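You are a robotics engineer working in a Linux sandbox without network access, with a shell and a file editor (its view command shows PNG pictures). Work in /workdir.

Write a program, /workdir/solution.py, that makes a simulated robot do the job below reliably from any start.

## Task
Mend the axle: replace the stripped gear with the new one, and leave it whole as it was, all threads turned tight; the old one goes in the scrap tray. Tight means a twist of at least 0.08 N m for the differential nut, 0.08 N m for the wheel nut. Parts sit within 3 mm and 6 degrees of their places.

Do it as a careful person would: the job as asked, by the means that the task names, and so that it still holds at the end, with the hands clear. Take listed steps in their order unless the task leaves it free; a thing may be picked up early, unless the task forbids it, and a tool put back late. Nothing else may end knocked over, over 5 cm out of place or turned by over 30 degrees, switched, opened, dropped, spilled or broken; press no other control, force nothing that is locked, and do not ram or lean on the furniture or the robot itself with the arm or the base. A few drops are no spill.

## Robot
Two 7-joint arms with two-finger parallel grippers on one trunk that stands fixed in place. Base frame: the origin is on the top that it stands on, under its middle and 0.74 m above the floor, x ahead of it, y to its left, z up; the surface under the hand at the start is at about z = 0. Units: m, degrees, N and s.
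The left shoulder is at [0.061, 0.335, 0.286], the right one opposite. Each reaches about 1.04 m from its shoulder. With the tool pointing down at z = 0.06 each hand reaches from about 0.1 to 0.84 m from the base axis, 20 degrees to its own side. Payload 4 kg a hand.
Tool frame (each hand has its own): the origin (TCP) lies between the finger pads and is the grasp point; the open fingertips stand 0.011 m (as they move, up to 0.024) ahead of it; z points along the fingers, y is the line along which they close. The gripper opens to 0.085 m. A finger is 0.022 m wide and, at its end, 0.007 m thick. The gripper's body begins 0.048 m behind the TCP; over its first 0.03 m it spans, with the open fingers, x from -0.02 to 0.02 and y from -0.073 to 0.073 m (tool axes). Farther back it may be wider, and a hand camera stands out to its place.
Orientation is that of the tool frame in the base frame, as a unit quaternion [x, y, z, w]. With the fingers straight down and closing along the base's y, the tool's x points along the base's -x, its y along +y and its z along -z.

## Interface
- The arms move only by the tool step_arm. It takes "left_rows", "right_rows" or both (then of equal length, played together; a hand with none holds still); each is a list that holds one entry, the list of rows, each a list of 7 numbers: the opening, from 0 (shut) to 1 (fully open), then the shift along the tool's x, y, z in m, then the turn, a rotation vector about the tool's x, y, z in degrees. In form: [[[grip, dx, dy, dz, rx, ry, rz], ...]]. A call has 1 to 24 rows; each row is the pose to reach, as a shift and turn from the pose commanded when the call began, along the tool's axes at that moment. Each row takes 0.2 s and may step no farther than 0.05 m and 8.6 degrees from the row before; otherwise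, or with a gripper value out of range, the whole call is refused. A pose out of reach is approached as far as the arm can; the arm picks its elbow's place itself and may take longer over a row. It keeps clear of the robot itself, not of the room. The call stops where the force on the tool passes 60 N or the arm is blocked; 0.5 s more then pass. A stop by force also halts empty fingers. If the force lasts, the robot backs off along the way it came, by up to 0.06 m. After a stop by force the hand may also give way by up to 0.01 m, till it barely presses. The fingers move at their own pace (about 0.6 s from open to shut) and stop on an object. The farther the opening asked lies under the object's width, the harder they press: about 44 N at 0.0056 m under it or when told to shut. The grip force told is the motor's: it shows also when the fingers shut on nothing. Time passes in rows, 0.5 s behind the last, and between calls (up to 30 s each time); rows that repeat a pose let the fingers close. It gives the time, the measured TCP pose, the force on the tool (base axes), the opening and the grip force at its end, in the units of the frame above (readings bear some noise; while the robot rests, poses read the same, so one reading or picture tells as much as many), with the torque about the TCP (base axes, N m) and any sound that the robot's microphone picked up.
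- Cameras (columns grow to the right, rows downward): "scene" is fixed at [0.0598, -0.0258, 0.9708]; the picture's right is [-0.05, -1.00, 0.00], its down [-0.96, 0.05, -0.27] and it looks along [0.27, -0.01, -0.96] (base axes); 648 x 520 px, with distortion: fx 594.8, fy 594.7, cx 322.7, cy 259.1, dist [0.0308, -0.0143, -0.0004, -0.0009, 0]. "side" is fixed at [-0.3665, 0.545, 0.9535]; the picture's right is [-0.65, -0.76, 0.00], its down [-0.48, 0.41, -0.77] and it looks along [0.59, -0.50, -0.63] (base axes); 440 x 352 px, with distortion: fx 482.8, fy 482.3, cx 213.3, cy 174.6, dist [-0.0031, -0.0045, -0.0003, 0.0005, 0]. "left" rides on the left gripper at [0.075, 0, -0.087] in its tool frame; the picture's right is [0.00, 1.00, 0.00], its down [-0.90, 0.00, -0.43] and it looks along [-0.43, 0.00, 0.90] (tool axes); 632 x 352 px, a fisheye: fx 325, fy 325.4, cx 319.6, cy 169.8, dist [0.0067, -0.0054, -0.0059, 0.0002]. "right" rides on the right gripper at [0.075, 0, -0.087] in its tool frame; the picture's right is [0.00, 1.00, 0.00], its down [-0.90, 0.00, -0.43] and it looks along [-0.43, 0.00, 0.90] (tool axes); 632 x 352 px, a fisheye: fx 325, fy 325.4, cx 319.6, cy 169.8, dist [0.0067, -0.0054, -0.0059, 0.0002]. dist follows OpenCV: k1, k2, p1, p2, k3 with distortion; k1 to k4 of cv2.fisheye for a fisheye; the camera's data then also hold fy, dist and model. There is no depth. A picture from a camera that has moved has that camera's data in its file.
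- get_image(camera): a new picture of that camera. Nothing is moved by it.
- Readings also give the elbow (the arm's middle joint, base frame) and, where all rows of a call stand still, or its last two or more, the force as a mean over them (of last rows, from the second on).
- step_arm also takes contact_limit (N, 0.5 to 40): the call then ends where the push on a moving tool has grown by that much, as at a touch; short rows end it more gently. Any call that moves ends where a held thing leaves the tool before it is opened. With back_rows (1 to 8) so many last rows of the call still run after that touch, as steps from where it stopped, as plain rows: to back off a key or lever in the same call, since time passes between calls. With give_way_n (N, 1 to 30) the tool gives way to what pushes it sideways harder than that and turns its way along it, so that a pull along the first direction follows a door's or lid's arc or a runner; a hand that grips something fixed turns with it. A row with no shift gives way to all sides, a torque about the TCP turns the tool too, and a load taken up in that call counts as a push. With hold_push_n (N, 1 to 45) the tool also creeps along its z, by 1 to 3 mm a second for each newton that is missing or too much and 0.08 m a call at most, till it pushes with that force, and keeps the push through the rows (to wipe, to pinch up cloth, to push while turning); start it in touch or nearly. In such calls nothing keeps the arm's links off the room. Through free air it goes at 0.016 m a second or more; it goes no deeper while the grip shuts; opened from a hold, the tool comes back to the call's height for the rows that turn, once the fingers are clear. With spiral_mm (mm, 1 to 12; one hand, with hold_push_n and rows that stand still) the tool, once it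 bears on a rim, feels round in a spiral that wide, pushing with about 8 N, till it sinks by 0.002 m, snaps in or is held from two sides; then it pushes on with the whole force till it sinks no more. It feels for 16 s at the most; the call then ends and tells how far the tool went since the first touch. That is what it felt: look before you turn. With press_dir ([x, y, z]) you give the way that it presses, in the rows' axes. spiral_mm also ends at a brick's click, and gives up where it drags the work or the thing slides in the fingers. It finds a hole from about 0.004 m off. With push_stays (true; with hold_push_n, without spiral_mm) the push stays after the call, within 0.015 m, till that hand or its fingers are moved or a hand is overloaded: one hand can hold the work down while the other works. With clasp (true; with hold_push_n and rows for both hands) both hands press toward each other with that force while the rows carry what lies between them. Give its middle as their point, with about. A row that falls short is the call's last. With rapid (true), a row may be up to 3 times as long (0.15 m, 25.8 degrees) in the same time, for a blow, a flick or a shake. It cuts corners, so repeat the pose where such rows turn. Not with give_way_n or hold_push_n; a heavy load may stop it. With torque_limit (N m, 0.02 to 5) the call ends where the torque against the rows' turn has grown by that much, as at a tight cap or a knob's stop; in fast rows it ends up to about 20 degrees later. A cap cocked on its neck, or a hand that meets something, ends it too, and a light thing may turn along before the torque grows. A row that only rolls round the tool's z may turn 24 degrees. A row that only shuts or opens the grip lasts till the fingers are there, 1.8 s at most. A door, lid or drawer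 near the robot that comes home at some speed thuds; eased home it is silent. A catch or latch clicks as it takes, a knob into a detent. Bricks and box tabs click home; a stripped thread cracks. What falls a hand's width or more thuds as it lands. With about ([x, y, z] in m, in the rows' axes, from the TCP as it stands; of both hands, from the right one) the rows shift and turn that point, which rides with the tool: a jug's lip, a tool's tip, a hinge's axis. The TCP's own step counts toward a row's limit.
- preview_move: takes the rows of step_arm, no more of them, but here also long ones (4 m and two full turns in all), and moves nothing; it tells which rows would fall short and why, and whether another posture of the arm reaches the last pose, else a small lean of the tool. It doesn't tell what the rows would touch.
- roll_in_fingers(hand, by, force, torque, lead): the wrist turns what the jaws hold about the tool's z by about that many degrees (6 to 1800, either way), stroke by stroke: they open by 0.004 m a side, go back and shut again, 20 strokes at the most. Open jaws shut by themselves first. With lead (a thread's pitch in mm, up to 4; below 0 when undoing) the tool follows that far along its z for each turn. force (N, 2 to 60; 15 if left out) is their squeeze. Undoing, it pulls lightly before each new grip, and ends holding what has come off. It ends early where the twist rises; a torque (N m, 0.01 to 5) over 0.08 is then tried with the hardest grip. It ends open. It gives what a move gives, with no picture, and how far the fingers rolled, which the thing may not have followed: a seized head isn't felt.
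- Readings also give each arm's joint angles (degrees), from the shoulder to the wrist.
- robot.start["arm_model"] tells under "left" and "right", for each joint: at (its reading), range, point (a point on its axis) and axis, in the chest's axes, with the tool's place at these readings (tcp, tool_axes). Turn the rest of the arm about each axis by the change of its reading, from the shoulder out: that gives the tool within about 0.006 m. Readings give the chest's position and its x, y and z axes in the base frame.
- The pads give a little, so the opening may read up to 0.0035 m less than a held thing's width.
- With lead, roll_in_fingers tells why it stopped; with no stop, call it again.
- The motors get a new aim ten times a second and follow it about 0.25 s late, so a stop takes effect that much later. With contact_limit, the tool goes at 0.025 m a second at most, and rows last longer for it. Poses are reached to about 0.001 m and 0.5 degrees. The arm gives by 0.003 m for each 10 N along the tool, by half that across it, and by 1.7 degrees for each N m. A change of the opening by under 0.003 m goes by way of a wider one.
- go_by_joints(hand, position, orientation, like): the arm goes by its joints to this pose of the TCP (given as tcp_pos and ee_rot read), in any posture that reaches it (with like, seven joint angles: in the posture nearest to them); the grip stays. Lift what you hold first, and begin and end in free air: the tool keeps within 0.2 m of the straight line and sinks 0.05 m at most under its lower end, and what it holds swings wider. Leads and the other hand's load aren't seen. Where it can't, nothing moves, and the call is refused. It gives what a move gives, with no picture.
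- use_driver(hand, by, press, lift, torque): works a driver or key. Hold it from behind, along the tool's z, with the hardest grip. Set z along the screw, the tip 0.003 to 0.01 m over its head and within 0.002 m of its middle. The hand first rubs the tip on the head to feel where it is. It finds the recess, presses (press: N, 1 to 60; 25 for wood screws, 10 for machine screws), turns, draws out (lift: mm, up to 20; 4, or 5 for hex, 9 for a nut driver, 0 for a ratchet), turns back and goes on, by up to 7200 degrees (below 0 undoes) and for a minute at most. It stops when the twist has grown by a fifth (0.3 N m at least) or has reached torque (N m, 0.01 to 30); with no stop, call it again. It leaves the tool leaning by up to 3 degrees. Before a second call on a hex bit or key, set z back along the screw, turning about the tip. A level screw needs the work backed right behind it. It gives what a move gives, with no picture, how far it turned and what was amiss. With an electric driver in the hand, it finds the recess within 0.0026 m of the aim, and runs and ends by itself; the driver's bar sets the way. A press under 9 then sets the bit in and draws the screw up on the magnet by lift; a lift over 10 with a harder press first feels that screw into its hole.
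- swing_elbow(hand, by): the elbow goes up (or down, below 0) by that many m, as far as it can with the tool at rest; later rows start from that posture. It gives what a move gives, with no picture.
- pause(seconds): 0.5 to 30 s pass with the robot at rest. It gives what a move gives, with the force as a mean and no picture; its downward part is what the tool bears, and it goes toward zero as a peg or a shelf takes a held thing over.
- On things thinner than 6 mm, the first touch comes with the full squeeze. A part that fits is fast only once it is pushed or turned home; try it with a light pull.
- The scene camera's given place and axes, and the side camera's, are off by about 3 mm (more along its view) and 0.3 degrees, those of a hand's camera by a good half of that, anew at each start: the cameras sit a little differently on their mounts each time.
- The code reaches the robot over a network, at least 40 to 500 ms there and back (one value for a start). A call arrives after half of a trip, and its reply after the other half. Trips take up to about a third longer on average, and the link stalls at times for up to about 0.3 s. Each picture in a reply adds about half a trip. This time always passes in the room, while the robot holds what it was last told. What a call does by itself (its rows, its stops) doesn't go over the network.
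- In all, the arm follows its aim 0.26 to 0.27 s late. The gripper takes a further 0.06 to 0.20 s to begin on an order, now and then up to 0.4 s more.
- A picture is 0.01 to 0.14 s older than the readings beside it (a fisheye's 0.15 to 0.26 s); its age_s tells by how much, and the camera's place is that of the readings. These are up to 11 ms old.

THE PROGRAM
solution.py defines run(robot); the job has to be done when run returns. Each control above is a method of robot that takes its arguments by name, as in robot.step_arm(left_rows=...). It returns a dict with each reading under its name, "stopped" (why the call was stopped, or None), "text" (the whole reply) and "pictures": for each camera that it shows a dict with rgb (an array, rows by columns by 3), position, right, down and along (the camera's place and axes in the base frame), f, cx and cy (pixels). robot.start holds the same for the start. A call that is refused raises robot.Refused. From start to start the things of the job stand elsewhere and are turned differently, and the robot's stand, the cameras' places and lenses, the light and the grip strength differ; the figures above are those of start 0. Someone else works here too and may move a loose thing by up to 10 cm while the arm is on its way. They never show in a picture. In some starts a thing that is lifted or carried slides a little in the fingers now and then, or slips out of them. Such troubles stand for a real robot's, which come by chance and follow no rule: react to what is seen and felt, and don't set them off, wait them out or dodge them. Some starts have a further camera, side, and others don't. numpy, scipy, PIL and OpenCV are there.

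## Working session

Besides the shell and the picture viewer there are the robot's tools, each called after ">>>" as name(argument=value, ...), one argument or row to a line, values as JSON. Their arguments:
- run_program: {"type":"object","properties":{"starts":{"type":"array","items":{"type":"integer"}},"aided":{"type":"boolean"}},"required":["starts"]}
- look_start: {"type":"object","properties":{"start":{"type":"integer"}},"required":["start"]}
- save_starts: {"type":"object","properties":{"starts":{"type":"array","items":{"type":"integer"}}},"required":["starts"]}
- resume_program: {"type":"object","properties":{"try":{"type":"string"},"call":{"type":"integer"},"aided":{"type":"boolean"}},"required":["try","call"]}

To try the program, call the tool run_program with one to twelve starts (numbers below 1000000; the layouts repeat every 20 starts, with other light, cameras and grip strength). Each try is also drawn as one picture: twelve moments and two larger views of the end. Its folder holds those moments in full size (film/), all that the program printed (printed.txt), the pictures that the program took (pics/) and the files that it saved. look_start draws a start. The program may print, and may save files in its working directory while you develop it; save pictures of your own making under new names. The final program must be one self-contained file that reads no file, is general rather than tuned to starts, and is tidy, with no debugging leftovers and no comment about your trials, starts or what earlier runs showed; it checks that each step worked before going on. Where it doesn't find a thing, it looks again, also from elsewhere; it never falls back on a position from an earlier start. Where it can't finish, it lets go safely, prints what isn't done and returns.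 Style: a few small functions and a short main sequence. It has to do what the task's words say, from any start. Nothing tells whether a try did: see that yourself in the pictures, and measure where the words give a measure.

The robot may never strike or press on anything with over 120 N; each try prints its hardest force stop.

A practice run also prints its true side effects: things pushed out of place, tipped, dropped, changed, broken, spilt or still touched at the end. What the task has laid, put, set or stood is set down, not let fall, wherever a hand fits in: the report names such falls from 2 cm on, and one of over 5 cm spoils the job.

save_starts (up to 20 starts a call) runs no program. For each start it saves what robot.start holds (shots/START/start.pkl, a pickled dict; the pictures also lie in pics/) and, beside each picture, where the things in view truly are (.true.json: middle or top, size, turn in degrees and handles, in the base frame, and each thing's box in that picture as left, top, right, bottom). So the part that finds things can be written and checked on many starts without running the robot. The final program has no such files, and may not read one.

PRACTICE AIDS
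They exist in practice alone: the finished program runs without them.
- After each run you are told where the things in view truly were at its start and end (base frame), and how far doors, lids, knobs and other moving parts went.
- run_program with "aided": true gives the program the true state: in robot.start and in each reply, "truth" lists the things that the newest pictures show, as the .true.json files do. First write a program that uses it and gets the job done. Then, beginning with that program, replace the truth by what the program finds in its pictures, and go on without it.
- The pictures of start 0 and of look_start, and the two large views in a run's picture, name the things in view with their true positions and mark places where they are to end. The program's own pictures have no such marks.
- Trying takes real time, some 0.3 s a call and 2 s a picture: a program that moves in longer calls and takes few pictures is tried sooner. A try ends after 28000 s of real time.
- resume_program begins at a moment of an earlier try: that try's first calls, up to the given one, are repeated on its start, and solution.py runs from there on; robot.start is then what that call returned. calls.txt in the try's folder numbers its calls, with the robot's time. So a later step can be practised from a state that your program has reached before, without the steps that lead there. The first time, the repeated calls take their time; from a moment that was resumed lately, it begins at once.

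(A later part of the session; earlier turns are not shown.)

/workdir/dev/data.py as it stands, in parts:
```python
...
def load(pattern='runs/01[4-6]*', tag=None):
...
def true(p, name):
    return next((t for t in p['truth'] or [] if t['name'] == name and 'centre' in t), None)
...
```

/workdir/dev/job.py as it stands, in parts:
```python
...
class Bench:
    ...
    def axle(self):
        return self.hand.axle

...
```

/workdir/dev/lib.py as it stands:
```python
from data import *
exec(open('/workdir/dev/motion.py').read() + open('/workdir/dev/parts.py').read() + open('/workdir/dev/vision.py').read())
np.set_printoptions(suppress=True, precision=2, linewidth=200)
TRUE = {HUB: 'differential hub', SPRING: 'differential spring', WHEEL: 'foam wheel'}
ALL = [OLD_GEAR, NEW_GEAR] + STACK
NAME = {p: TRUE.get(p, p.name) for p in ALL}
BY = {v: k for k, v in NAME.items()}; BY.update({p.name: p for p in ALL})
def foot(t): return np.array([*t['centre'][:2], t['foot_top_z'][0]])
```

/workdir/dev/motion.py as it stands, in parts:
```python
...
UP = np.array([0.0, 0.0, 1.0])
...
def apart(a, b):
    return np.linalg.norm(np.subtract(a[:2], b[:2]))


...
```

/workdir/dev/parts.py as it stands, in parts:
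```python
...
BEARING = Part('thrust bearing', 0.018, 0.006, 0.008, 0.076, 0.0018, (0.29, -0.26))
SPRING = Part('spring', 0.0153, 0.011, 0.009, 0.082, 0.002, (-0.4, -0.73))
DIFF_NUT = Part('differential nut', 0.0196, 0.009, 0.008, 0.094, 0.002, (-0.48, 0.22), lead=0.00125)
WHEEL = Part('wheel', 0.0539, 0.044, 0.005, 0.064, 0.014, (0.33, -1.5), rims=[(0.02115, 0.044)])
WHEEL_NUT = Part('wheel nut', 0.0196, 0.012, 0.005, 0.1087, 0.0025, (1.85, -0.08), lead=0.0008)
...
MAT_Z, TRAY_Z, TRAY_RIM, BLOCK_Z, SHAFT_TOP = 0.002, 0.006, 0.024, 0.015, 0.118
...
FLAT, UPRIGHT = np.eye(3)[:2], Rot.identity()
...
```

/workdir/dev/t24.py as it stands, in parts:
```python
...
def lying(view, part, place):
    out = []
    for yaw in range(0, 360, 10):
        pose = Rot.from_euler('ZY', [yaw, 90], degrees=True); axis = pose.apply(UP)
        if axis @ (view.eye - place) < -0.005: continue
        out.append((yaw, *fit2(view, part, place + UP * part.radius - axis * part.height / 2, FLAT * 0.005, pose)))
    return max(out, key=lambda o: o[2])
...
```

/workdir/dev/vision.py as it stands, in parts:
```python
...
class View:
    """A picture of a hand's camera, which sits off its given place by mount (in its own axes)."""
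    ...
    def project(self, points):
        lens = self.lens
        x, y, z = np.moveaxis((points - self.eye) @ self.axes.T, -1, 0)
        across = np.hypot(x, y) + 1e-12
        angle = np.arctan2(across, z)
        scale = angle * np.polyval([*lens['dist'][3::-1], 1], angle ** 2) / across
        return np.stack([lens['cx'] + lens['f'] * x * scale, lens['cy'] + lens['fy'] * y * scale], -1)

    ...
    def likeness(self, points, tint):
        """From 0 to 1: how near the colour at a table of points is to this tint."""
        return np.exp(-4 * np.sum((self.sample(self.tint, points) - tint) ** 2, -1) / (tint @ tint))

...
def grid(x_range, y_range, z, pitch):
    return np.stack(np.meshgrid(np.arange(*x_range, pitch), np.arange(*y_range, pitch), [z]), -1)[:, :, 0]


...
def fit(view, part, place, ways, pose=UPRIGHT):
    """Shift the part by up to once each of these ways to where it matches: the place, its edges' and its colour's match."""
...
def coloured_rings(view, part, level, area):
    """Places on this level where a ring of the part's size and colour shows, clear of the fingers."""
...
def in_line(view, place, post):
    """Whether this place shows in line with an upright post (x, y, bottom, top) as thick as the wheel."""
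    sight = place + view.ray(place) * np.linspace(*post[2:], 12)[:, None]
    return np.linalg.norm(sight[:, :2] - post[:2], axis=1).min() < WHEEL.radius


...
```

```bash
cd /workdir; cat dev/x_drop.py; grep -l 'DROP' runs/0*/log.txt | sed 's/_start.*//' | uniq -c; for r in $(grep -l '##' runs/0[0-2]*/log.txt runs/03[0-3]*/log.txt); do echo "== $r"; grep -h '##' $r | sed 's/^ *## //' | tr '\n' '|' | cut -c1-900; echo; done | head -80
```

```text
import random as _rnd
_rng = _rnd.Random()
_D = {'load': None, 'due': None, 'z': 0, 'n': {}}
_play = Hand.play
P_DROP = 0.4
def _dplay(self, rows, **limits):
    now = self.robot.last['clock']
    if self.load is not _D['load']:
        _D.update(load=self.load, due=None, z=self.pos[2], armed=bool(self.load))
    if self.load and _D['armed'] and self.aim_rot.apply(rows[-1][1])[2] > 0.012:
        _D['armed'] = False
        if _rng.random() < P_DROP and _D['n'].get(self.load, 0) < 2:
            _D['due'] = now + _rng.uniform(1.0, 8.5)
    if self.load and _D['due'] and 'hold_push_n' not in limits:
        k = int(max(0, (_D['due'] - now - 0.4) / 0.2))
        if k < len(rows):
            _D['due'] = None; _D['n'][self.load] = _D['n'].get(self.load, 0) + 1
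            part, gap = self.load, rows[-1][0]
            rows = list(rows)
            rows = (rows + rows[-1:] * 4)[:max(len(rows), min(24, k + 5))]
            rows = [(part.width + 0.004 if j >= k else g, s, t) for j, (g, s, t) in enumerate(rows)]
            at = self.aim_pos + self.aim_rot.apply(rows[k][1])
            log('   ## DROP', part.name, 'near', np.round((at - [*self.axle, part.hold]) * 1e3))
            _play(self, rows, **limits)
            self.load = None
            self.robot.pause(seconds=1.5)
            for t in self.robot._r.get_image(camera=self.side)['truth'] + self.robot._r.get_image(camera='scene')['truth']:
                if t['name'].endswith(part.name) and 'centre' in t:
                    log('   ## LANDED', part.name, np.round((np.array(t['centre']) - [*self.axle, 0]) * 1e3), 'tilt', t['tilt'], t['foot_top_z']); break
            else: log('   ## LANDED', part.name, 'unseen')
            self.robot.n += 2
            raise Dropped()
    return _play(self, rows, **limits)
Hand.play = _dplay

def _run(robot):
    _rng.seed(str(robot.start['pictures']['scene']['position']))
    steps = [(part, park) for part in reversed(STACK)] + [(OLD_GEAR, scrap)] + [(part, put_on) for part in [NEW_GEAR] + STACK]
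    bench = Bench(robot)
    survey(bench)
    for part, deliver in steps:
        try:
            bring(bench, part, deliver)
        except (Stuck, robot.Refused) as trouble:
            print('STUCK', deliver.__name__, part.name, trouble); log('   ## STUCK', trouble)
            if deliver is put_on: break
    withdraw(bench)
      3 runs/023
      1 runs/026
     12 runs/030
      2 runs/031
      2 runs/032
== runs/030_start40/log.txt
DROP spring near [ 51. -60. 141.]|LANDED spring [ 51. -60.   8.] tilt 0 [0.002, 0.013]|DROP new gear near [ 14. 164.  72.]|LANDED new gear [ 15. 165.  19.] tilt 0 [0.015, 0.023]|DROP new gear near [ 15. 165.  72.]|LANDED new gear [ 15. 165.  19.] tilt 0 [0.015, 0.023]|DROP thrust bearing near [ -1.   0. 121.]|LANDED thrust bearing [-0.  0. 79.] tilt 0 [0.076, 0.082]|DROP thrust bearing near [  1.  -0. 124.]|LANDED thrust bearing [-0.  0. 79.] tilt 0 [0.076, 0.082]|DROP spring near [  0.  -0. 124.]|LANDED spring [-0.  0. 88.] tilt 0 [0.082, 0.093]|DROP differential nut near [ 76. -46. 142.]|LANDED differential nut [ 83. -53.  12.] tilt 90 [-0.001, 0.025]|STUCK the differential nut is nowhere to be seen|

== runs/030_start41/log.txt
DROP wheel nut near [ 18.   3. 142.]|LANDED wheel nut [55. 20.  8.] tilt 0 [0.002, 0.014]|DROP wheel near [ 12.  11. 134.]|LANDED wheel [ 12.   6. 117.] tilt 38 [0.078, 0.157]|STUCK the wheel is nowhere to be seen|STUCK the differential nut is nowhere to be seen|STUCK the spring is nowhere to be seen|STUCK the thrust bearing is nowhere to be seen|STUCK the hub is nowhere to be seen|STUCK the left hand did not get to [ 0.233 -0.01   0.081]|STUCK too many tries with the new gear|

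== runs/030_start42/log.txt
DROP wheel nut near [ 90.   0. 117.]|LANDED wheel nut [100.  31.   8.] tilt 180 [0.002, 0.014]|DROP wheel near [ 45.  33. 134.]|LANDED wheel [145. 105.  29.] tilt 90 [-0.006, 0.064]|STUCK the wheel is nowhere to be seen|DROP differential nut near [ 75. -46. 142.]|LANDED differential nut [ 65. -42.   7.] tilt 0 [0.002, 0.011]|DROP differential nut near [ 65. -42.  62.]|LANDED differential nut [ 67. -43.   7.] tilt 0 [0.002, 0.011]|DROP thrust bearing near [  1.   0. 124.]|LANDED thrust bearing [ 0. -0. 79.] tilt 0 [0.076, 0.082]|STUCK the wheel is nowhere to be seen|

== runs/030_start43/log.txt
DROP wheel near [ 0.  0. 99.]|LANDED wheel [ 2. -1. 98.] tilt 0 [0.076, 0.12]|DROP wheel near [89. 65. 18.]|LANDED wheel [88. 66. 24.] tilt 0 [0.002, 0.046]|DROP spring near [ 18.  -2. 141.]|LANDED spring [44. -6. 11.] tilt 147 [0.0, 0.021]|DROP hub near [ 94. -84. 138.]|LANDED hub [ 91. -85.  10.] tilt 0 [0.002, 0.018]|DROP thrust bearing near [ -1.  -0. 121.]|LANDED thrust bearing [ 0.  0. 79.] tilt 0 [0.076, 0.082]|DROP thrust bearing near [ -0.  -0. 118.]|LANDED thrust bearing [ 0.  0. 79.] tilt 0 [0.076, 0.082]|

== runs/030_start44/log.txt
DROP wheel nut near [90.  0. 20.]|LANDED wheel nut [91. -1.  8.] tilt 0 [0.002, 0.014]|DROP wheel near [ -0.   0. 118.]|LANDED wheel [ 1. -2. 98.] tilt 1 [0.076, 0.121]|DROP wheel near [ 90. -65. 106.]|LANDED wheel [  98. -131.   24.] tilt 180 [0.002, 0.046]|DROP spring near [ 90. 100.  44.]|LANDED spring [91. 99.  8.] tilt 0 [0.002, 0.013]|DROP hub near [ 61. 100. 138.]|LANDED hub [ 64. 106.  10.] tilt 0 [0.002, 0.018]|DROP spring near [ 13.  14. 142.]|LANDED spring [46. 21. 10.] tilt 90 [0.0, 0.019]|STUCK the spring is nowhere to be seen|

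== runs/030_start45/log.txt
DROP wheel nut near [ 18.  -0. 141.]|LANDED wheel nut [46.  1. 11.] tilt 21 [0.001, 0.021]|DROP spring near [  89. -106.   62.]|LANDED spring [  88. -103.    8.] tilt 0 [0.002, 0.013]|

== runs/030_start46/log.txt
DROP wheel near [ 90. -65. 105.]|LANDED wheel [ 89. -64.  24.] tilt 0 [0.002, 0.046]|DROP differential nut near [ -1.   0. 142.]|LANDED differential nut [ -0.  -0. 106.] tilt 0 [0.101, 0.11]|DROP differential nut near [ 15.   9. 142.]|LANDED differential nut [55. 40.  7.] tilt 0 [0.002, 0.011]|DROP thrust bearing near [125.  15. 118.]|LANDED thrust bearing [126.   9.   5.] tilt 0 [0.002, 0.008]|DROP stripped gear near [ -2. -19. 146.]|LANDED stripped gear [-54. -40.  10.] tilt 9 [0.002, 0.017]|DROP stripped gear near [ -23. -103.  146.]|LANDED stripped gear [ -20. -110.   10.] tilt 180 [0.006, 0.014]|STUCK there is no free place for the stripped gear|DROP new gear near [ 15. 166.  72.]|LANDED new gear [ 15. 165.  19.] tilt 0 [0.015, 0.023]|STUCK the thrust bearing is nowhere to be seen|

== runs/030_start47/log.txt
DROP differential nut near [ 15.  -9. 142.]|LANDED differential nut [  98. -110.    7.] tilt 180 [0.002, 0.011]|DROP spring near [  1.  -0. 104.]|LANDED spring [-1. -0. 88.] tilt 0 [0.082, 0.093]|DROP new gear near [  1.  -0. 124.]|LANDED new gear [ 0. -0. 56.] tilt 0 [0.052, 0.06]|DROP new gear near [  0.   0. 114.]|LANDED new gear [ 0. -0. 56.] tilt 0 [0.052, 0.06]|DROP hub near [113. -72. 139.]|LANDED hub [130. -84.  10.] tilt 0 [0.002, 0.018]|DROP hub near [114. -74. 138.]|LANDED hub [131. -85.  10.] tilt 0 [0.002, 0.018]|DROP thrust bearing near [ -0.   0. 121.]|LANDED thrust bearing [ 0. -0. 79.] tilt 0 [0.076, 0.082]|DROP thrust bearing near [  0.  -0. 142.]|LANDED thrust bearing [ 0. -0. 79.] tilt 0 [0.076, 0.082]|DROP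 differential nut near [ 89. -55. 141.]|LANDED differential nut [100. -58.   7.] tilt 0 [0.002, 0.011]|DROP wheel nut near [ 73.  -1. 141.]|LANDED wheel nut [84.  1

== runs/030_start48/log.txt
DROP wheel near [ 90.  65. 134.]|LANDED wheel [83. 61. 24.] tilt 0 [0.002, 0.046]|DROP wheel near [90. 65. 12.]|LANDED wheel [89. 67. 24.] tilt 0 [0.002, 0.046]|DROP spring near [ 10.  17. 142.]|LANDED spring [-60.  77.  10.] tilt 90 [-0.001, 0.021]|DROP spring near [  9. 114. 142.]|LANDED spring [ 14. 116.  10.] tilt 90 [-0.001, 0.02]|STUCK the spring is nowhere to be seen|

== runs/030_start49/log.txt
DROP wheel nut near [90.  5. 19.]|LANDED wheel nut [93.  6.  8.] tilt 0 [0.002, 0.014]|DROP wheel nut near [90.  5. 20.]|LANDED wheel nut [92.  6.  8.] tilt 0 [0.002, 0.014]|DROP differential nut near [135.  -6. 117.]|LANDED differential nut [134.  -6.   7.] tilt 0 [0.002, 0.011]|DROP hub near [108. 116. 138.]|LANDED hub [127. 208.  10.] tilt 180 [0.002, 0.018]|DROP hub near [120. 205. 138.]|LANDED hub [122. 212. 147.] tilt 179 [0.139, 0.155]|STUCK too many tries with the hub|STUCK too many tries with the hub|

== runs/030_start50/log.txt
DROP thrust bearing near [ 90. 160.  69.]|LANDED thrust bearing [ 88. 162.   5.] tilt 0 [0.002, 0.008]|DROP wheel near [  0.  -0. 124.]|LANDED wheel [-0. -1. 86.] tilt 0 [0.064, 0.108]|

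== runs/030_start51/log.txt
DROP thrust bearing near [132. -17. 142.]|LANDED thrust bearing [133. -23.   5.] tilt 0 [0.002, 0.008]|DROP thrust bearing near [115. -21. 142.]|LANDED thrust bearing [119. -21.   5.] tilt 0 [0.002, 0.008]|DROP spring near [  0.  -0. 124.]|LANDED spring [-1.  1. 88.] tilt 0 [0.082, 0.093]|DROP differential nut near [ 90. -55. 140.]|LANDED differential nut [ 88. -63.   7.] tilt 0 [0.002, 0.011]|DROP differential nut near [ 15.  -9. 142.]|LANDED differential nut [ 63. -43.   7.] tilt 0 [0.002, 0.011]|DROP wheel nut near [ 91.  -0. 141.]|LANDED wheel nut [90. -1.  8.] tilt 0 [0.002, 0.014]|
```

```bash
cd /workdir; grep -n 'lay differential nut' runs/034_start146/log.txt; awk '/lay differential nut/{f=1} f{print} /STUCK differential/{exit}' runs/034_start146/log.txt | grep -v ' fit \|confirm missed' | cut -c1-210 | tail -30
```

```text
383:==== lay differential nut
==== lay differential nut
228 t452 _lay/_take/fetch/travel/rise/go L [347.6 -99.9 167.9] yaw90 tl[-0.1 -0.1] F[0.5, 0.6, -0.3] Mz-0.01 g33.7/0 J[49, 35, -10, 83, 7, 61, 28] ey0.15  
229 t454 _lay/_take/fetch/travel/go L [ 347.2 -101.2  168.2] yaw-180 tl[-0.1 -0. ] F[0.0, 0.4, -0.9] Mz-0.04 g33.7/0 J[88, 45, 59, 85, -40, 72, -24] ey0.03  
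230 t456 _lay/_take/fetch/travel/go L [321.1 -15.8 167.5] yaw180 tl[-0.1  0. ] F[-0.4, 0.6, 0.1] Mz0.0 g37.6/0 J[92, 36, 63, 102, -36, 63, -17] ey0.07  
231 t456 _lay/_take/fetch/look PIC left differential nut
        T differential spring [0.348, -0.13, 0.008] yaw 89.0 tilt 180 [0.002, 0.013]
232 t457 _lay/_take/fetch/pick_up/travel/go L [322.  -15.1 167.4] yaw180 tl[-0.1  0. ] F[0.3, -0.1, -0.1] Mz0.0 g37.6/0 J[92, 36, 62, 102, -36, 64, -17] ey0.07  
233 t459 _lay/_take/fetch/pick_up/go L [322.6 -13.8  60.5] yaw-180 tl[-0.2  0.1] F[-0.5, -1.1, 0.1] Mz-0.02 g37.6/0 J[86, 46, 53, 109, -48, 50, -8] ey0.02  
234 t459 _lay/_take/fetch/pick_up/look PIC left differential nut
235 t461 _lay/_take/fetch/pick_up/grip/reach/go L [321.4 -14.8  37.8] yaw-180 tl[-0.1  0.1] F[0.3, 0.2, 0.0] Mz0.0 g37.6/0 J[85, 48, 50, 109, -50, 47, -6] ey0.01  
236 t462 _lay/_take/fetch/pick_up/grip/go L [321.4 -15.   28.4] yaw-180 tl[-0.1  0.1] F[-0.4, 0.2, 0.5] Mz0.01 g37.6/0 J[84, 49, 49, 110, -52, 46, -5] ey0.01  
237 t463 _lay/_take/fetch/pick_up/grip/reach/go L [320.8 -16.2  28.5] yaw180 tl[-0.1  0. ] F[0.0, -0.8, -1.0] Mz0.03 g37.6/0 J[84, 49, 49, 109, -52, 46, -6] ey0.01  
238 t464 _lay/_take/fetch/pick_up/grip/set_gap L [320.8 -16.2  28.3] yaw180 tl[-0.1  0. ] F[-0.2, 0.1, 0.1] Mz0.01 g19.5/22 J[84, 49, 49, 110, -52, 46, -5] ey0.01  
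239 t466 _lay/_take/fetch/pick_up/rise/go L [321.4 -15.7  49.1] yaw180 tl[-0.1  0. ] F[0.5, 1.3, 0.1] Mz0.05 g19.5/22 J[86, 47, 52, 109, -50, 49, -7] ey0.02  
240 t467 _lay/travel/rise/go L [321.3 -15.8 168.5] yaw180 tl[-0.1  0. ] F[-0.5, -0.2, 0.0] Mz0.04 g19.5/22 J[92, 36, 62, 102, -36, 63, -17] ey0.07  
241 t469 _lay/travel/go L [322.1 -16.2 168.7] yaw90 tl[ 0.2 -0. ] F[0.5, 1.0, 0.9] Mz-0.02 g19.5/22 J[47, 25, -7, 100, 4, 53, 33] ey0.20  
242 t471 _lay/travel/go L [376.8 -85.8 167. ] yaw90 tl[ 0.2 -0. ] F[0.7, 0.5, 0.0] Mz0.0 g7.4/0 J[48, 36, -6, 82, 4, 61, 33] ey0.15  ['heard: thud']
   ## STUCK differential nut Dropped()
```

```bash
cd /workdir; for s in 149 151 153 156; do echo "=== $s"; awk '/## LAID/{f=1} f{print} /## RESULT/{exit}' runs/034_start$s/log.txt | grep -v ' fit \|confirm missed' | sed -E 's/ J\[[^]]*\] ey[-0-9.]*//' | grep 'LAID\|LYING\|RESULT\|!!\|set_gap\|set_down\|T differential spring\|T wheel nut\|PIC' | cut -c1-150; done
```

```text
=== 149
   ## LAID spring [-88.  99.  10.] 90 -81.0
236 t449 fetch/look PIC left spring
238 t451 fetch/look_at_shaft/look PIC left spring
        T differential spring [0.245, 0.139, 0.01] yaw -81.0 tilt 90 [0.001, 0.018]
241 t453 fetch/look_at_shaft/look PIC left spring
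244 t456 fetch/look_at_shaft/look PIC left spring
247 t459 fetch/search/look PIC left spring
249 t461 fetch/search/look PIC left spring
   !! fetch missed spring
251 t463 fetch/look PIC left spring
254 t472 fetch/pick_up/look PIC left spring
        LYING spring [245.  138.4   2. ] 9
260 t480 fetch/pick_up/grip/set_gap L [245.4 138.8  27.8] yaw-170 tl[0. 0.] F[-0.2, 0.0, 0.7] Mz0.01 g15.2/41  
265 t488 park/look PIC left spring
        T differential spring [0.424, 0.305, 0.151] yaw -180.0 tilt 89 [0.142, 0.16]
266 t497 park/set_down/go L [423.9 318.   46.8] yaw90 tl[ -0.1 -46.9] F[0.0, 0.4, -0.3] Mz-0.04 g15.2/41  
267 t500 park/set_down/go L [423.5 320.5  25.2] yaw90 tl[ -0.2 -46.9] F[-0.5, 0.9, 1.4] Mz0.01 g15.2/41  
268 t501 park/set_down/go L [423.6 320.4  25.2] yaw90 tl[ -0.2 -46.9] F[1.0, 0.9, 0.7] Mz-0.02 g15.2/41 row 2 (left hand): TOUCH 
269 t502 park/set_down/let_go/set_gap L [423.6 320.4  25.1] yaw90 tl[ -0.2 -46.9] F[-0.2, -0.3, -0.5] Mz0.01 g32.8/0  
270 t504 park/set_down/go L [423.3 305.2  72.8] yaw90 tl[-0.1  0.2] F[-0.3, -0.4, -0.4] Mz0.02 g32.8/0  
271 t504 park/set_down/look PIC left spring
275 t509 fetch/look PIC left spring
278 t512 fetch/pick_up/look PIC left spring
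282 t517 fetch/pick_up/grip/set_gap L [424.4 310.   28.2] yaw-180 tl[-0.   0.1] F[0.1, -0.6, 0.7] Mz-0.03 g15.1/26  
287 t526 park/look PIC left spring
        T differential spring [0.422, -0.175, 0.149] yaw -170.0 tilt 180 [0.143, 0.154]
288 t528 park/set_down/go L [ 424.4 -174.6   46.2] yaw-180 tl[0.1 0.1] F[0.0, -0.7, 0.1] Mz0.0 g15.1/26  
289 t531 park/set_down/go L [ 423.2 -175.8   26.8] yaw-180 tl[0.1 0.1] F[-0.3, 0.2, 0.7] Mz-0.03 g15.1/26 row 11 (left hand): TOUCH 
290 t532 park/set_down/let_go/set_gap L [ 423.1 -175.8   26.7] yaw-180 tl[0.1 0.1] F[-0.1, 0.5, 0.2] Mz-0.01 g33.4/0  
291 t533 park/set_down/go L [ 423.8 -176.7   73.4] yaw-180 tl[0.1 0.1] F[-0.1, -0.3, 0.8] Mz0.01 g33.4/0  
292 t533 park/set_down/look PIC left spring
   ## RESULT spring tilt None calls 60
=== 151
   ## LAID spring [ -60. -107.   10.] 90 109.0
218 t502 fetch/look PIC left spring
        T differential spring [0.223, -0.117, 0.01] yaw 109.0 tilt 90 [0.001, 0.018]
220 t504 fetch/look_at_shaft/look PIC left spring
223 t508 fetch/look_at_shaft/look PIC left spring
226 t512 fetch/look_at_shaft/look PIC left spring
229 t516 fetch/search/look PIC left spring
231 t518 fetch/search/look PIC left spring
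   !! fetch missed spring
233 t521 fetch/look PIC left spring
        LYING wheel nut [ 238.7 -219.9    2. ] 32
236 t528 fetch/pick_up/look PIC left spring
        LYING spring [ 224.1 -116.6    2. ] 26
244 t542 fetch/pick_up/grip/set_gap L [ 223.8 -116.7   28.4] yaw27 tl[-0.   0.1] F[-0.4, -0.5, 0.4] Mz-0.01 g14.9/40  
249 t550 park/look PIC left spring
        T differential spring [0.404, -0.146, 0.151] yaw 179.0 tilt 90 [0.142, 0.16]
        LYING wheel nut [ 235.8 -222.3    2. ] 101
250 t555 park/set_down/go L [ 403.8 -130.6   46.5] yaw90 tl[ -0.4 -46.8] F[-0.2, -0.6, -0.6] Mz-0.01 g14.9/41  
251 t558 park/set_down/go L [ 403.2 -129.8   24.8] yaw90 tl[ -0.4 -47. ] F[0.3, -0.2, -1.0] Mz0.01 g14.9/41 row 12 (left hand): TOUCH 
252 t560 park/set_down/let_go/set_gap L [ 403.2 -129.7   24.7] yaw90 tl[ -0.4 -47. ] F[0.2, -0.7, -0.3] Mz-0.01 g34.3/0  
253 t563 park/set_down/go L [ 402.5 -145.2   72.9] yaw90 tl[-0.1 -0.1] F[-0.3, 0.4, -0.3] Mz0.02 g34.3/0  
254 t563 park/set_down/look PIC left spring
        T differential spring [0.403, -0.14, 0.008] yaw -173.0 tilt 180 [0.002, 0.013]
258 t568 fetch/look PIC left spring
261 t573 fetch/pick_up/look PIC left spring
265 t580 fetch/pick_up/grip/set_gap L [ 404.2 -139.2   28.3] yaw180 tl[0.2 0.3] F[-0.1, 0.0, -0.7] Mz0.03 g15.0/30  
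269 t585 park/look PIC left spring
        T differential spring [0.373, -0.115, 0.148] yaw -172.0 tilt 179 [0.142, 0.153]
270 t588 park/set_down/go L [ 373.3 -115.1   45.7] yaw180 tl[-0.1 -0.2] F[0.9, -0.1, -0.3] Mz0.0 g15.0/30  
271 t591 park/set_down/go L [ 373.3 -115.1   27.4] yaw180 tl[-0.1 -0.2] F[0.5, 0.7, 0.1] Mz-0.02 g15.0/31 row 11 (left hand): TOUCH 
272 t592 park/set_down/let_go/set_gap L [ 373.3 -115.2   27.3] yaw180 tl[-0.1 -0.2] F[0.6, -0.7, -1.0] Mz0.0 g33.4/0  
273 t594 park/set_down/go L [ 372.6 -115.1   73.3] yaw180 tl[0.  0.1] F[0.8, 0.2, -0.7] Mz-0.02 g33.4/0  
274 t594 park/set_down/look PIC left spring
        T differential spring [0.372, -0.115, 0.008] yaw -172.0 tilt 180 [0.002, 0.013]
   ## RESULT spring tilt 180 calls 60
=== 153
   ## LAID wheel nut [-7. 73. 12.] 90 -13.0
253 t485 fetch/look PIC left wheel nut
        T wheel nut [0.276, 0.063, 0.012] yaw -13.0 tilt 90 [-0.002, 0.025]
        LYING wheel nut [318.4 -90.9   2. ] 169
        LYING wheel nut [318.4 -90.9   2. ] 169
   !! fetch missed wheel nut
255 t488 fetch/look PIC left wheel nut
   !! fetch missed wheel nut
257 t491 fetch/look PIC left wheel nut
261 t496 fetch/pick_up/look PIC left wheel nut
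        LYING wheel nut [275.6  63.3   2. ] 72
269 t506 fetch/pick_up/grip/set_gap L [276.   63.8  28.9] yaw-93 tl[-0.2 -0.1] F[-0.3, -1.7, -1.2] Mz-0.02 g19.5/30  
274 t514 park/look PIC left wheel nut
        T wheel nut [0.373, 0.201, 0.15] yaw -179.0 tilt 89 [0.137, 0.164]
275 t524 park/set_down/go L [373.7 213.   47.6] yaw90 tl[  0.1 -46.9] F[0.5, -0.2, -0.3] Mz-0.01 g19.5/30  
276 t527 park/set_down/go L [373.3 213.   25.2] yaw90 tl[  0.1 -46.9] F[1.2, -1.0, 0.1] Mz-0.02 g19.5/30  
277 t528 park/set_down/go L [373.2 213.1  24.7] yaw89 tl[  0.  -46.9] F[-0.1, 0.3, 0.1] Mz0.02 g19.5/30 row 3 (left hand): TOUCH 
278 t529 park/set_down/let_go/set_gap L [373.1 213.   24.8] yaw89 tl[  0.  -46.9] F[0.7, -0.5, -0.2] Mz0.02 g37.1/0  
279 t532 park/set_down/go L [372.3 199.9  73.9] yaw90 tl[ 0.2 -0.2] F[-0.1, -0.3, -0.3] Mz0.03 g37.1/0  
280 t532 park/set_down/look PIC left wheel nut
        T wheel nut [0.373, 0.205, 0.008] yaw -123.0 tilt 0 [0.002, 0.014]
284 t536 fetch/look PIC left wheel nut
287 t540 fetch/pick_up/look PIC left wheel nut
291 t545 fetch/pick_up/grip/set_gap L [373.1 204.4  28.5] yaw180 tl[0.  0.2] F[0.2, 0.3, 0.2] Mz0.0 g19.3/22  
295 t551 park/look PIC left wheel nut
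        T wheel nut [0.407, -0.031, 0.145] yaw -123.0 tilt 0 [0.139, 0.151]
297 t553 park/look PIC left wheel nut
        T wheel nut [0.409, -0.079, 0.147] yaw -123.0 tilt 0 [0.141, 0.153]
298 t555 park/set_down/go L [407.4 -80.2  46.5] yaw180 tl[0. 0.] F[1.2, 0.5, -0.6] Mz0.02 g19.3/22  
299 t558 park/set_down/go L [409.  -79.4  28.3] yaw180 tl[-0.1  0. ] F[-0.4, -0.2, 1.4] Mz-0.01 g19.3/22 row 11 (left hand): TOUCH 
300 t559 park/set_down/let_go/set_gap L [409.  -79.4  28.2] yaw180 tl[-0.1  0. ] F[0.2, -1.0, 0.3] Mz0.0 g37.1/0  
301 t560 park/set_down/go L [408.6 -79.9  73.1] yaw180 tl[-0.1  0. ] F[0.3, 1.0, -0.4] Mz-0.04 g37.1/0  
302 t560 park/set_down/look PIC left wheel nut
        T wheel nut [0.409, -0.079, 0.008] yaw -123.0 tilt 0 [0.002, 0.014]
   ## RESULT wheel nut tilt 0 calls 53
=== 156
   ## LAID spring [-16.  80.  10.] 90 -154.0
298 t566 fetch/look PIC left spring
        T differential spring [0.217, 0.12, 0.01] yaw -154.0 tilt 90 [-0.001, 0.02]
300 t568 fetch/look_at_shaft/look PIC left spring
303 t571 fetch/look_at_shaft/look PIC left spring
306 t574 fetch/look_at_shaft/look PIC left spring
308 t576 fetch/search/look PIC left spring
   !! fetch missed spring
310 t578 fetch/look PIC left spring
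        LYING thrust bearing [257.7  33.1   2. ] 90
314 t588 fetch/pick_up/look PIC left spring
        LYING spring [216.4 119.    2. ] 119
323 t598 fetch/pick_up/grip/set_gap L [216.3 119.4  28.6] yaw-91 tl[0. 0.] F[0.7, 0.5, -0.5] Mz0.04 g18.4/32  
328 t607 park/look PIC left spring
        T differential spring [0.323, 0.25, 0.148] yaw 26.0 tilt 90 [0.138, 0.158]
329 t615 park/set_down/go L [323.9 265.9  46.5] yaw90 tl[ -0.1 -46.9] F[0.7, 0.2, -0.1] Mz-0.03 g18.4/32  
330 t618 park/set_down/go L [322.9 264.3  25. ] yaw90 tl[ -0.3 -46.9] F[-0.3, -0.7, -0.4] Mz-0.03 g18.4/32 row 12 (left hand): TOUCH 
331 t619 park/set_down/let_go/set_gap L [322.9 264.3  25. ] yaw90 tl[ -0.3 -46.9] F[-0.4, -0.9, -0.2] Mz-0.02 g33.0/0  
332 t622 park/set_down/go L [323.7 249.8  73.8] yaw90 tl[ 0.2 -0.2] F[-0.6, 0.3, -0.9] Mz-0.01 g33.0/0  
333 t622 park/set_down/look PIC left spring
        T differential spring [0.32, 0.254, 0.008] yaw 68.0 tilt 0 [0.002, 0.013]
337 t626 fetch/look PIC left spring
340 t630 fetch/pick_up/look PIC left spring
344 t635 fetch/pick_up/grip/set_gap L [319.3 254.   27.8] yaw180 tl[-0.3  0.2] F[0.0, -0.1, -0.6] Mz-0.02 g15.4/25  
348 t641 park/look PIC left spring
        T differential spring [0.357, 0.029, 0.148] yaw 68.0 tilt 0 [0.142, 0.153]
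350 t644 park/look PIC left spring
        T differential spring [0.358, 0.03, 0.149] yaw 68.0 tilt 0 [0.143, 0.154]
351 t647 park/set_down/go L [358.6  29.9  45.1] yaw180 tl[ 0.1 -0.1] F[0.0, -0.5, -0.5] Mz-0.01 g15.4/25  
352 t650 park/set_down/go L [359.5  30.   27.2] yaw180 tl[ 0.1 -0.1] F[-0.2, -0.1, 0.2] Mz-0.01 g15.4/25 row 11 (left hand): TOUCH 
353 t651 park/set_down/let_go/set_gap L [358.6  29.1  27.1] yaw180 tl[ 0.1 -0.1] F[-0.3, -0.6, 0.7] Mz-0.01 g33.2/0  
354 t653 park/set_down/go L [358.6  29.4  73.2] yaw-180 tl[-0.   0.1] F[-0.5, -0.5, -1.4] Mz-0.03 g33.2/0  
355 t653 park/set_down/look PIC left spring
        T differential spring [0.36, 0.029, 0.008] yaw 68.0 tilt 0 [0.002, 0.013]
   ## RESULT spring tilt 0 calls 65
```

```bash
cd /workdir/dev; cat > t27.py <<'EOF'
from lib import *
import sys, re, multiprocessing as mp
def lying_fit(view, part, place):
    out = []
    dx, dy = (view.eye - place)[:2]
    for yaw in np.degrees(np.arctan2(dy, dx)) + np.arange(-90, 90, 12):
        pose = Rot.from_euler('ZY', [yaw, 90], degrees=True)
        end = UP * part.radius - pose.apply(UP) * part.height / 2
        seen, edge, colour = fit(view, part, place + end, FLAT * 0.006, pose)
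        out.append((edge * colour * (edge > 0.2), edge, colour))
    return max(out)
def one(d):
    rows = []; last = {}
    for p in load('runs/' + d):
        for t in p['truth'] or []:
            if 'centre' in t: last[t['name']] = t
        if p['axle'] is None or p['who'].startswith('survey') or 'tray' not in str(last.keys()): continue
        z = p['r'][p['cam'] + '_tcp_pos'][2]
        if z < 0.15 or not (p['who'].endswith('search/look') or p['who'].endswith('fetch/look')): continue
        view = View(p['pic'], p['mount']); axle = p['axle']
        area = axle[:, None] + [[-0.16, 0.23], [-0.38, 0.32]]
        wheel = foot(last['foam wheel'])
        posts = [(*axle, 0.02, SHAFT_TOP), (*wheel, wheel[2] + WHEEL.height)]
        for part in (SPRING, WHEEL_NUT, DIFF_NUT, BEARING):
            t = true(p, NAME[part]); tl = last.get(NAME[part])
            cands = [c for c in coloured_rings(view, part, MAT_Z, area) if not any(in_line(view, c, post) for post in posts)]
            got = False
            for c in cands:
                here = tl is not None and apart(c, tl['centre']) < 0.015
                if here and not 60 < tl['tilt'] < 120: continue
                up = fit(view, part, c, FLAT * 0.004)
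                rows.append((part.name, here, p['id'], d[:3], np.round((c[:2] - axle) * 1e3), *lying_fit(view, part, c), up[1], up[2]))
                got |= here
            if t and 60 < t['tilt'] < 120 and t['centre'][2] < 0.03 and not got:
                rows.append((part.name, None, p['id'], d[:3], np.round((np.array(t['centre'][:2]) - axle) * 1e3), *view.project(np.array(t['centre'])), 0, 0, 0))
    return rows
if __name__ == '__main__':
    ds = [os.path.basename(d) for d in sorted(glob.glob('/workdir/runs/03[04]*'))]
    rows = sum(mp.Pool(8).map(one, ds), [])
    pickle.dump(rows, open('/tmp/lying.pkl', 'wb'))
    for part in (SPRING, WHEEL_NUT, DIFF_NUT, BEARING):
        R = [r for r in rows if r[0] == part.name]
        print('==', part.name)
        for r in R:
            if r[1] is not False and r[1] is not np.False_: print('  ', 'T' if r[1] else 'unseen', r[2], r[4], np.round(r[5:], 2))
        F = sorted([r for r in R if r[1] is False or r[1] is np.False_], key=lambda r: -r[5])
        print('  false', len(F))
        for r in F[:8]: print('   F', r[2], r[4], np.round(r[5:], 2))
EOF
nproc; time python t27.py
```

```text
2
Still running in the background as job /tmp/bash_jobs.1000/9d64102b75e2 (pid 11819).
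```

```bash
ps aux | grep t27 | head; cat /tmp/bash_jobs.1000/9d64102b75e2/stdout
```

```text
agent    12047  0.0  0.0   4320  2632 ?        S    03:50   0:00 grep t27
2
```

```bash
ps aux | grep t27 | wc -l; cat /tmp/bash_jobs.1000/9d64102b75e2/stdout; cd /workdir; for r in 030 034; do grep -h -c 'search/look\|fetch/look' runs/${r}*/log.txt | tr '\n' ' '; done
```

```text
1
2
== spring
   T 44:369 [47. 21.] [0.26 0.31 0.82 0.33 0.67]
   T 44:371 [46. 21.] [0.26 0.32 0.8  0.31 0.75]
   T 44:382 [52. 18.] [0.26 0.34 0.78 0.33 0.66]
   T 44:395 [53. 19.] [0.28 0.35 0.8  0.3  0.7 ]
   T 44:401 [53. 19.] [0.24 0.34 0.71 0.33 0.6 ]
   T 44:413 [56. 18.] [0.23 0.31 0.75 0.33 0.71]
   T 44:424 [56. 15.] [0.26 0.34 0.76 0.3  0.7 ]
   T 44:435 [56. 13.] [0.25 0.33 0.74 0.31 0.69]
   T 44:447 [58. 10.] [0.26 0.35 0.74 0.31 0.68]
   unseen 44:489 [407. 837.] [ 95.54 -10.26   0.     0.     0.  ]
   unseen 44:491 [407. 837.] [ 95.51 -31.95   0.     0.     0.  ]
   unseen 44:493 [407. 837.] [67.27  1.58  0.    0.    0.  ]
   unseen 44:495 [407. 837.] [129.39 -17.83   0.     0.     0.  ]
   unseen 44:497 [407. 837.] [ 66.72 -19.21   0.     0.     0.  ]
   unseen 44:499 [407. 837.] [120.23 -38.28   0.     0.     0.  ]
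   unseen 48:173 [-60.  77.] [395.14 263.3    0.     0.     0.  ]
   unseen 48:184 [-60.  77.] [261.67 217.26   0.     0.     0.  ]
   T 48:186 [-58.  76.] [0.41 0.47 0.86 0.4  0.65]
   T 48:188 [-58.  78.] [0.33 0.38 0.87 0.34 0.8 ]
   T 48:204 [-58.  82.] [0.35 0.4  0.88 0.33 0.83]
   unseen 48:224 [ 14. 116.] [363.55 204.14   0.     0.     0.  ]
   T 48:233 [ 16. 115.] [0.35 0.43 0.82 0.33 0.86]
   T 48:235 [ 16. 117.] [0.3  0.36 0.85 0.32 0.85]
   T 48:243 [ 16. 115.] [0.31 0.37 0.82 0.32 0.78]
   T 48:257 [ 16. 115.] [0.3  0.35 0.86 0.33 0.66]
   T 48:272 [ 17. 115.] [0.3  0.34 0.9  0.32 0.83]
   T 48:287 [ 19. 115.] [0.3  0.33 0.89 0.32 0.83]
   T 48:295 [ 19. 115.] [0.33 0.36 0.9  0.32 0.84]
   T 48:379 [ 88. 156.] [0.27 0.33 0.82 0.31 0.66]
   T 48:401 [ 88. 156.] [0.29 0.33 0.9  0.31 0.89]
   T 48:426 [ 89. 156.] [0.27 0.31 0.85 0.28 0.4 ]
   T 48:447 [ 89. 156.] [0.23 0.31 0.73 0.3  0.63]
   T 48:459 [ 89. 154.] [0.27 0.33 0.82 0.36 0.44]
   T 48:470 [ 91. 153.] [0.41 0.49 0.82 0.46 0.77]
   T 48:493 [ 91. 154.] [0.28 0.33 0.84 0.29 0.67]
   T 48:513 [ 91. 154.] [0.26 0.31 0.83 0.29 0.62]
   unseen 48:549 [-718. -435.] [417.41 246.66   0.     0.     0.  ]
   unseen 48:551 [-718. -435.] [420.98 230.33   0.     0.     0.  ]
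   unseen 48:553 [-718. -435.] [383.06 250.14   0.     0.     0.  ]
   unseen 48:555 [-718. -435.] [450.65 246.72   0.     0.     0.  ]
   unseen 48:557 [-718. -435.] [385.61 234.04   0.     0.     0.  ]
   unseen 48:559 [-718. -435.] [446.32 230.67   0.     0.     0.  ]
   T 149:215 [ 88. 253.] [0.3  0.34 0.89 0.33 0.59]
   unseen 149:247 [-88.  99.] [245.57 236.21   0.     0.     0.  ]
   T 149:249 [-88.  99.] [0.33 0.43 0.78 0.39 0.79]
   T 149:251 [-88.  99.] [0.33 0.39 0.84 0.34 0.82]
   T 149:275 [ 92. 271.] [0.22 0.32 0.7  0.31 0.74]
   T 150:330 [ 91. 243.] [0.3  0.33 0.91 0.29 0.64]
   T 150:351 [  32. -122.] [0.37 0.42 0.87 0.34 0.55]
   T 150:353 [  31. -122.] [0.32 0.41 0.79 0.35 0.76]
   T 151:195 [ 121. -153.] [0.26 0.32 0.82 0.33 0.63]
   unseen 151:218 [ -60. -107.] [423.42 265.45   0.     0.     0.  ]
   unseen 151:229 [ -60. -107.] [401.33 218.11   0.     0.     0.  ]
   T 151:231 [ -59. -107.] [0.42 0.51 0.84 0.41 0.65]
   T 151:233 [ -59. -107.] [0.34 0.4  0.84 0.32 0.8 ]
   T 156:271 [ 76. 216.] [0.3  0.33 0.91 0.32 0.74]
   unseen 156:298 [-16.  80.] [232.58 229.85   0.     0.     0.  ]
   T 156:308 [-16.  79.] [0.42 0.51 0.83 0.37 0.63]
   T 156:310 [-14.  79.] [0.29 0.35 0.82 0.35 0.66]
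  false 1
   F 153:228 [ 116. -125.] [0.   0.18 0.37 0.13 0.48]
== wheel nut
   T 153:228 [ 76. 217.] [0.5  0.51 0.98 0.33 0.64]
   unseen 153:253 [-7. 73.] [239.67 223.17   0.     0.     0.  ]
   T 153:255 [-7. 75.] [0.57 0.62 0.92 0.41 0.76]
   T 153:257 [-5. 73.] [0.53 0.55 0.97 0.34 0.59]
  false 1219
   F 46:417 [-17.  61.] [0.36 0.47 0.77 0.3  0.78]
   F 48:555 [  53. -111.] [0.35 0.44 0.8  0.13 0.76]
   F 42:459 [   8. -165.] [0.34 0.47 0.73 0.13 0.75]
   F 51:328 [ -20. -165.] [0.34 0.46 0.73 0.14 0.76]
   F 46:304 [-49. -92.] [0.33 0.47 0.7  0.22 0.64]
   F 146:339 [ -44. -183.] [0.32 0.37 0.85 0.2  0.53]
   F 44:499 [ -64. -125.] [0.31 0.41 0.76 0.13 0.81]
   F 42:467 [ -16. -207.] [0.31 0.36 0.88 0.15 0.69]
== differential nut
   T 40:428 [ 80. -51.] [0.27 0.35 0.77 0.23 0.33]
   T 40:430 [ 80. -51.] [0.36 0.39 0.91 0.3  0.43]
   T 40:432 [ 83. -53.] [0.33 0.53 0.63 0.35 0.67]
   T 40:434 [ 83. -53.] [0.44 0.49 0.9  0.31 0.48]
   T 40:445 [ 83. -53.] [0.29 0.38 0.77 0.32 0.42]
   T 40:447 [ 82. -53.] [0.36 0.38 0.95 0.29 0.4 ]
   T 40:449 [ 83. -53.] [0.36 0.52 0.69 0.34 0.68]
   T 40:462 [ 83. -53.] [0.34 0.41 0.82 0.24 0.34]
   T 40:473 [ 82. -54.] [0.33 0.36 0.91 0.3  0.47]
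   T 40:475 [ 83. -56.] [0.32 0.35 0.93 0.38 0.52]
   T 40:486 [ 89. -66.] [0.38 0.42 0.91 0.27 0.53]
   T 40:509 [ 92. -57.] [0.39 0.46 0.83 0.22 0.44]
   T 40:520 [ 91. -57.] [0.35 0.41 0.87 0.3  0.35]
   T 40:522 [ 89. -57.] [0.29 0.37 0.77 0.16 0.42]
   T 40:524 [ 92. -56.] [0.36 0.42 0.85 0.29 0.49]
   T 40:526 [ 91. -57.] [0.32 0.38 0.84 0.3  0.4 ]
   T 40:528 [ 91. -57.] [0.19 0.42 0.46 0.26 0.36]
   T 40:530 [ 92. -57.] [0.31 0.38 0.81 0.27 0.3 ]
  false 0
== thrust bearing
  false 3711
   F 41:264 [-25.  42.] [0.48 0.61 0.79 0.2  0.42]
   F 41:264 [-7. 39.] [0.48 0.57 0.83 0.1  0.48]
   F 44:493 [209.  72.] [0.47 0.48 0.98 0.12 0.99]
   F 46:401 [217.  52.] [0.47 0.48 0.98 0.11 0.7 ]
   F 44:493 [206. 205.] [0.47 0.48 0.98 0.22 0.86]
   F 146:267 [217.  76.] [0.46 0.47 1.   0.13 0.78]
   F 44:493 [206.  31.] [0.45 0.46 0.98 0.16 0.99]
   F 146:267 [217.  63.] [0.45 0.45 0.99 0.12 0.73]
97 115 68 55 75 35 70 84 85 209 37 61 57 29 22 48 34 43 29 44 29 29 45 29 
```

```bash
cd /workdir/dev; cat > t28.py <<'EOF'
import pickle, numpy as np
rows = pickle.load(open('/tmp/lying.pkl', 'rb'))
for name in ('spring', 'wheel nut', 'differential nut'):
    R = [r for r in rows if r[0] == name and r[1] is not None]
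    for ce in (0.5, 0.4, 0.3):
        ok = lambda r: r[8] > 0.26 and r[9] > ce
        T = [r for r in R if r[1]]; F = [r for r in R if not r[1] and ok(r)]
        print(name, ce, 'true', sum(map(ok, T)), '/', len(T), 'false', len(F), [(r[2], r[4].tolist(), round(r[8], 2), round(r[9], 2)) for r in F[:6]])
EOF
python t28.py
cat > t29.py <<'EOF'
from lib import *
def ringmax(view, part, c):
    pitch, radius = 0.0015, part.rims[0][0]
    places = grid((c[0]-0.04, c[0]+0.04), (c[1]-0.04, c[1]+0.04), MAT_Z, pitch)
    reach = np.arange(-int(1.6 * radius / pitch), int(1.6 * radius / pitch) + 1) * pitch
    far = np.hypot(*np.meshgrid(reach, reach))
    inside, around = (far > max(part.bore / 2, radius - 0.007)) & (far < radius), far > 1.25 * radius
    match = cv2.filter2D(view.likeness(places + UP * part.height, part.tint), -1, inside / inside.sum() - around / around.sum())
    return match[17:-17, 17:-17].max()
rows = pickle.load(open('/tmp/lying.pkl', 'rb'))
for name in ('spring', 'wheel nut', 'differential nut'):
    out = []
    for r in rows:
        if r[0] == name and r[1]:
            s, n = r[2].split(':'); p = pickle.load(open(f'/workdir/runs/{r[3]}_start{s}/p{n}.pkl', 'rb'))
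            out.append((r[2], round(float(ringmax(View(p['pic'], p['mount']), BY[name], p['axle'] + r[4] / 1e3)), 2), round(float(r[8]), 2), round(float(r[9]), 2)))
    print(name, out)
EOF
python t29.py
```

```text
spring 0.5 true 38 / 40 false 0 []
spring 0.4 true 39 / 40 false 0 []
spring 0.3 true 40 / 40 false 0 []
wheel nut 0.5 true 3 / 3 false 114 [('40:278', [23.0, -215.0], np.float64(0.28), np.float64(0.76)), ('40:430', [10.0, -111.0], np.float64(0.27), np.float64(0.69)), ('40:475', [10.0, -111.0], np.float64(0.32), np.float64(0.69)), ('40:520', [28.0, -203.0], np.float64(0.29), np.float64(0.58)), ('40:522', [10.0, -111.0], np.float64(0.28), np.float64(0.67)), ('40:524', [22.0, -158.0], np.float64(0.28), np.float64(0.63))]
wheel nut 0.4 true 3 / 3 false 114 [('40:278', [23.0, -215.0], np.float64(0.28), np.float64(0.76)), ('40:430', [10.0, -111.0], np.float64(0.27), np.float64(0.69)), ('40:475', [10.0, -111.0], np.float64(0.32), np.float64(0.69)), ('40:520', [28.0, -203.0], np.float64(0.29), np.float64(0.58)), ('40:522', [10.0, -111.0], np.float64(0.28), np.float64(0.67)), ('40:524', [22.0, -158.0], np.float64(0.28), np.float64(0.63))]
wheel nut 0.3 true 3 / 3 false 115 [('40:278', [23.0, -215.0], np.float64(0.28), np.float64(0.76)), ('40:430', [10.0, -111.0], np.float64(0.27), np.float64(0.69)), ('40:475', [10.0, -111.0], np.float64(0.32), np.float64(0.69)), ('40:520', [28.0, -203.0], np.float64(0.29), np.float64(0.58)), ('40:522', [10.0, -111.0], np.float64(0.28), np.float64(0.67)), ('40:524', [22.0, -158.0], np.float64(0.28), np.float64(0.63))]
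differential nut 0.5 true 4 / 18 false 0 []
differential nut 0.4 true 9 / 18 false 0 []
differential nut 0.3 true 13 / 18 false 0 []
spring [('44:369', 0.56, 0.33, 0.67), ('44:371', 0.61, 0.31, 0.75), ('44:382', 0.58, 0.33, 0.66), ('44:395', 0.58, 0.3, 0.7), ('44:401', 0.58, 0.33, 0.6), ('44:413', 0.56, 0.33, 0.71), ('44:424', 0.56, 0.3, 0.7), ('44:435', 0.56, 0.31, 0.69), ('44:447', 0.56, 0.31, 0.68), ('48:186', 0.63, 0.4, 0.65), ('48:188', 0.61, 0.34, 0.8), ('48:204', 0.64, 0.33, 0.83), ('48:233', 0.68, 0.33, 0.86), ('48:235', 0.69, 0.32, 0.85), ('48:243', 0.63, 0.32, 0.78), ('48:257', 0.67, 0.33, 0.66), ('48:272', 0.65, 0.32, 0.83), ('48:287', 0.66, 0.32, 0.83), ('48:295', 0.66, 0.32, 0.84), ('48:379', 0.56, 0.31, 0.66), ('48:401', 0.69, 0.31, 0.89), ('48:426', 0.53, 0.28, 0.4), ('48:447', 0.51, 0.3, 0.63), ('48:459', 0.53, 0.36, 0.44), ('48:470', 0.63, 0.46, 0.77), ('48:493', 0.54, 0.29, 0.67), ('48:513', 0.54, 0.29, 0.62), ('149:215', 0.48, 0.33, 0.59), ('149:249', 0.63, 0.39, 0.79), ('149:251', 0.63, 0.34, 0.82), ('149:275', 0.66, 0.31, 0.74), ('150:330', 0.6, 0.29, 0.64), ('150:351', 0.67, 0.34, 0.55), ('150:353', 0.6, 0.35, 0.76), ('151:195', 0.56, 0.33, 0.63), ('151:231', 0.62, 0.41, 0.65), ('151:233', 0.64, 0.32, 0.8), ('156:271', 0.61, 0.32, 0.74), ('156:308', 0.65, 0.37, 0.63), ('156:310', 0.58, 0.35, 0.66)]
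wheel nut [('153:228', 0.68, 0.33, 0.64), ('153:255', 0.73, 0.41, 0.76), ('153:257', 0.65, 0.34, 0.59)]
differential nut [('40:428', 0.38, 0.23, 0.33), ('40:430', 0.45, 0.3, 0.43), ('40:432', 0.55, 0.35, 0.67), ('40:434', 0.53, 0.31, 0.48), ('40:445', 0.43, 0.32, 0.42), ('40:447', 0.44, 0.29, 0.4), ('40:449', 0.59, 0.34, 0.68), ('40:462', 0.42, 0.24, 0.34), ('40:473', 0.47, 0.3, 0.47), ('40:475', 0.47, 0.38, 0.52), ('40:486', 0.54, 0.27, 0.53), ('40:509', 0.57, 0.22, 0.44), ('40:520', 0.52, 0.3, 0.35), ('40:522', 0.39, 0.16, 0.42), ('40:524', 0.53, 0.29, 0.49), ('40:526', 0.51, 0.3, 0.4), ('40:528', 0.39, 0.26, 0.36), ('40:530', 0.39, 0.27, 0.3)]
```

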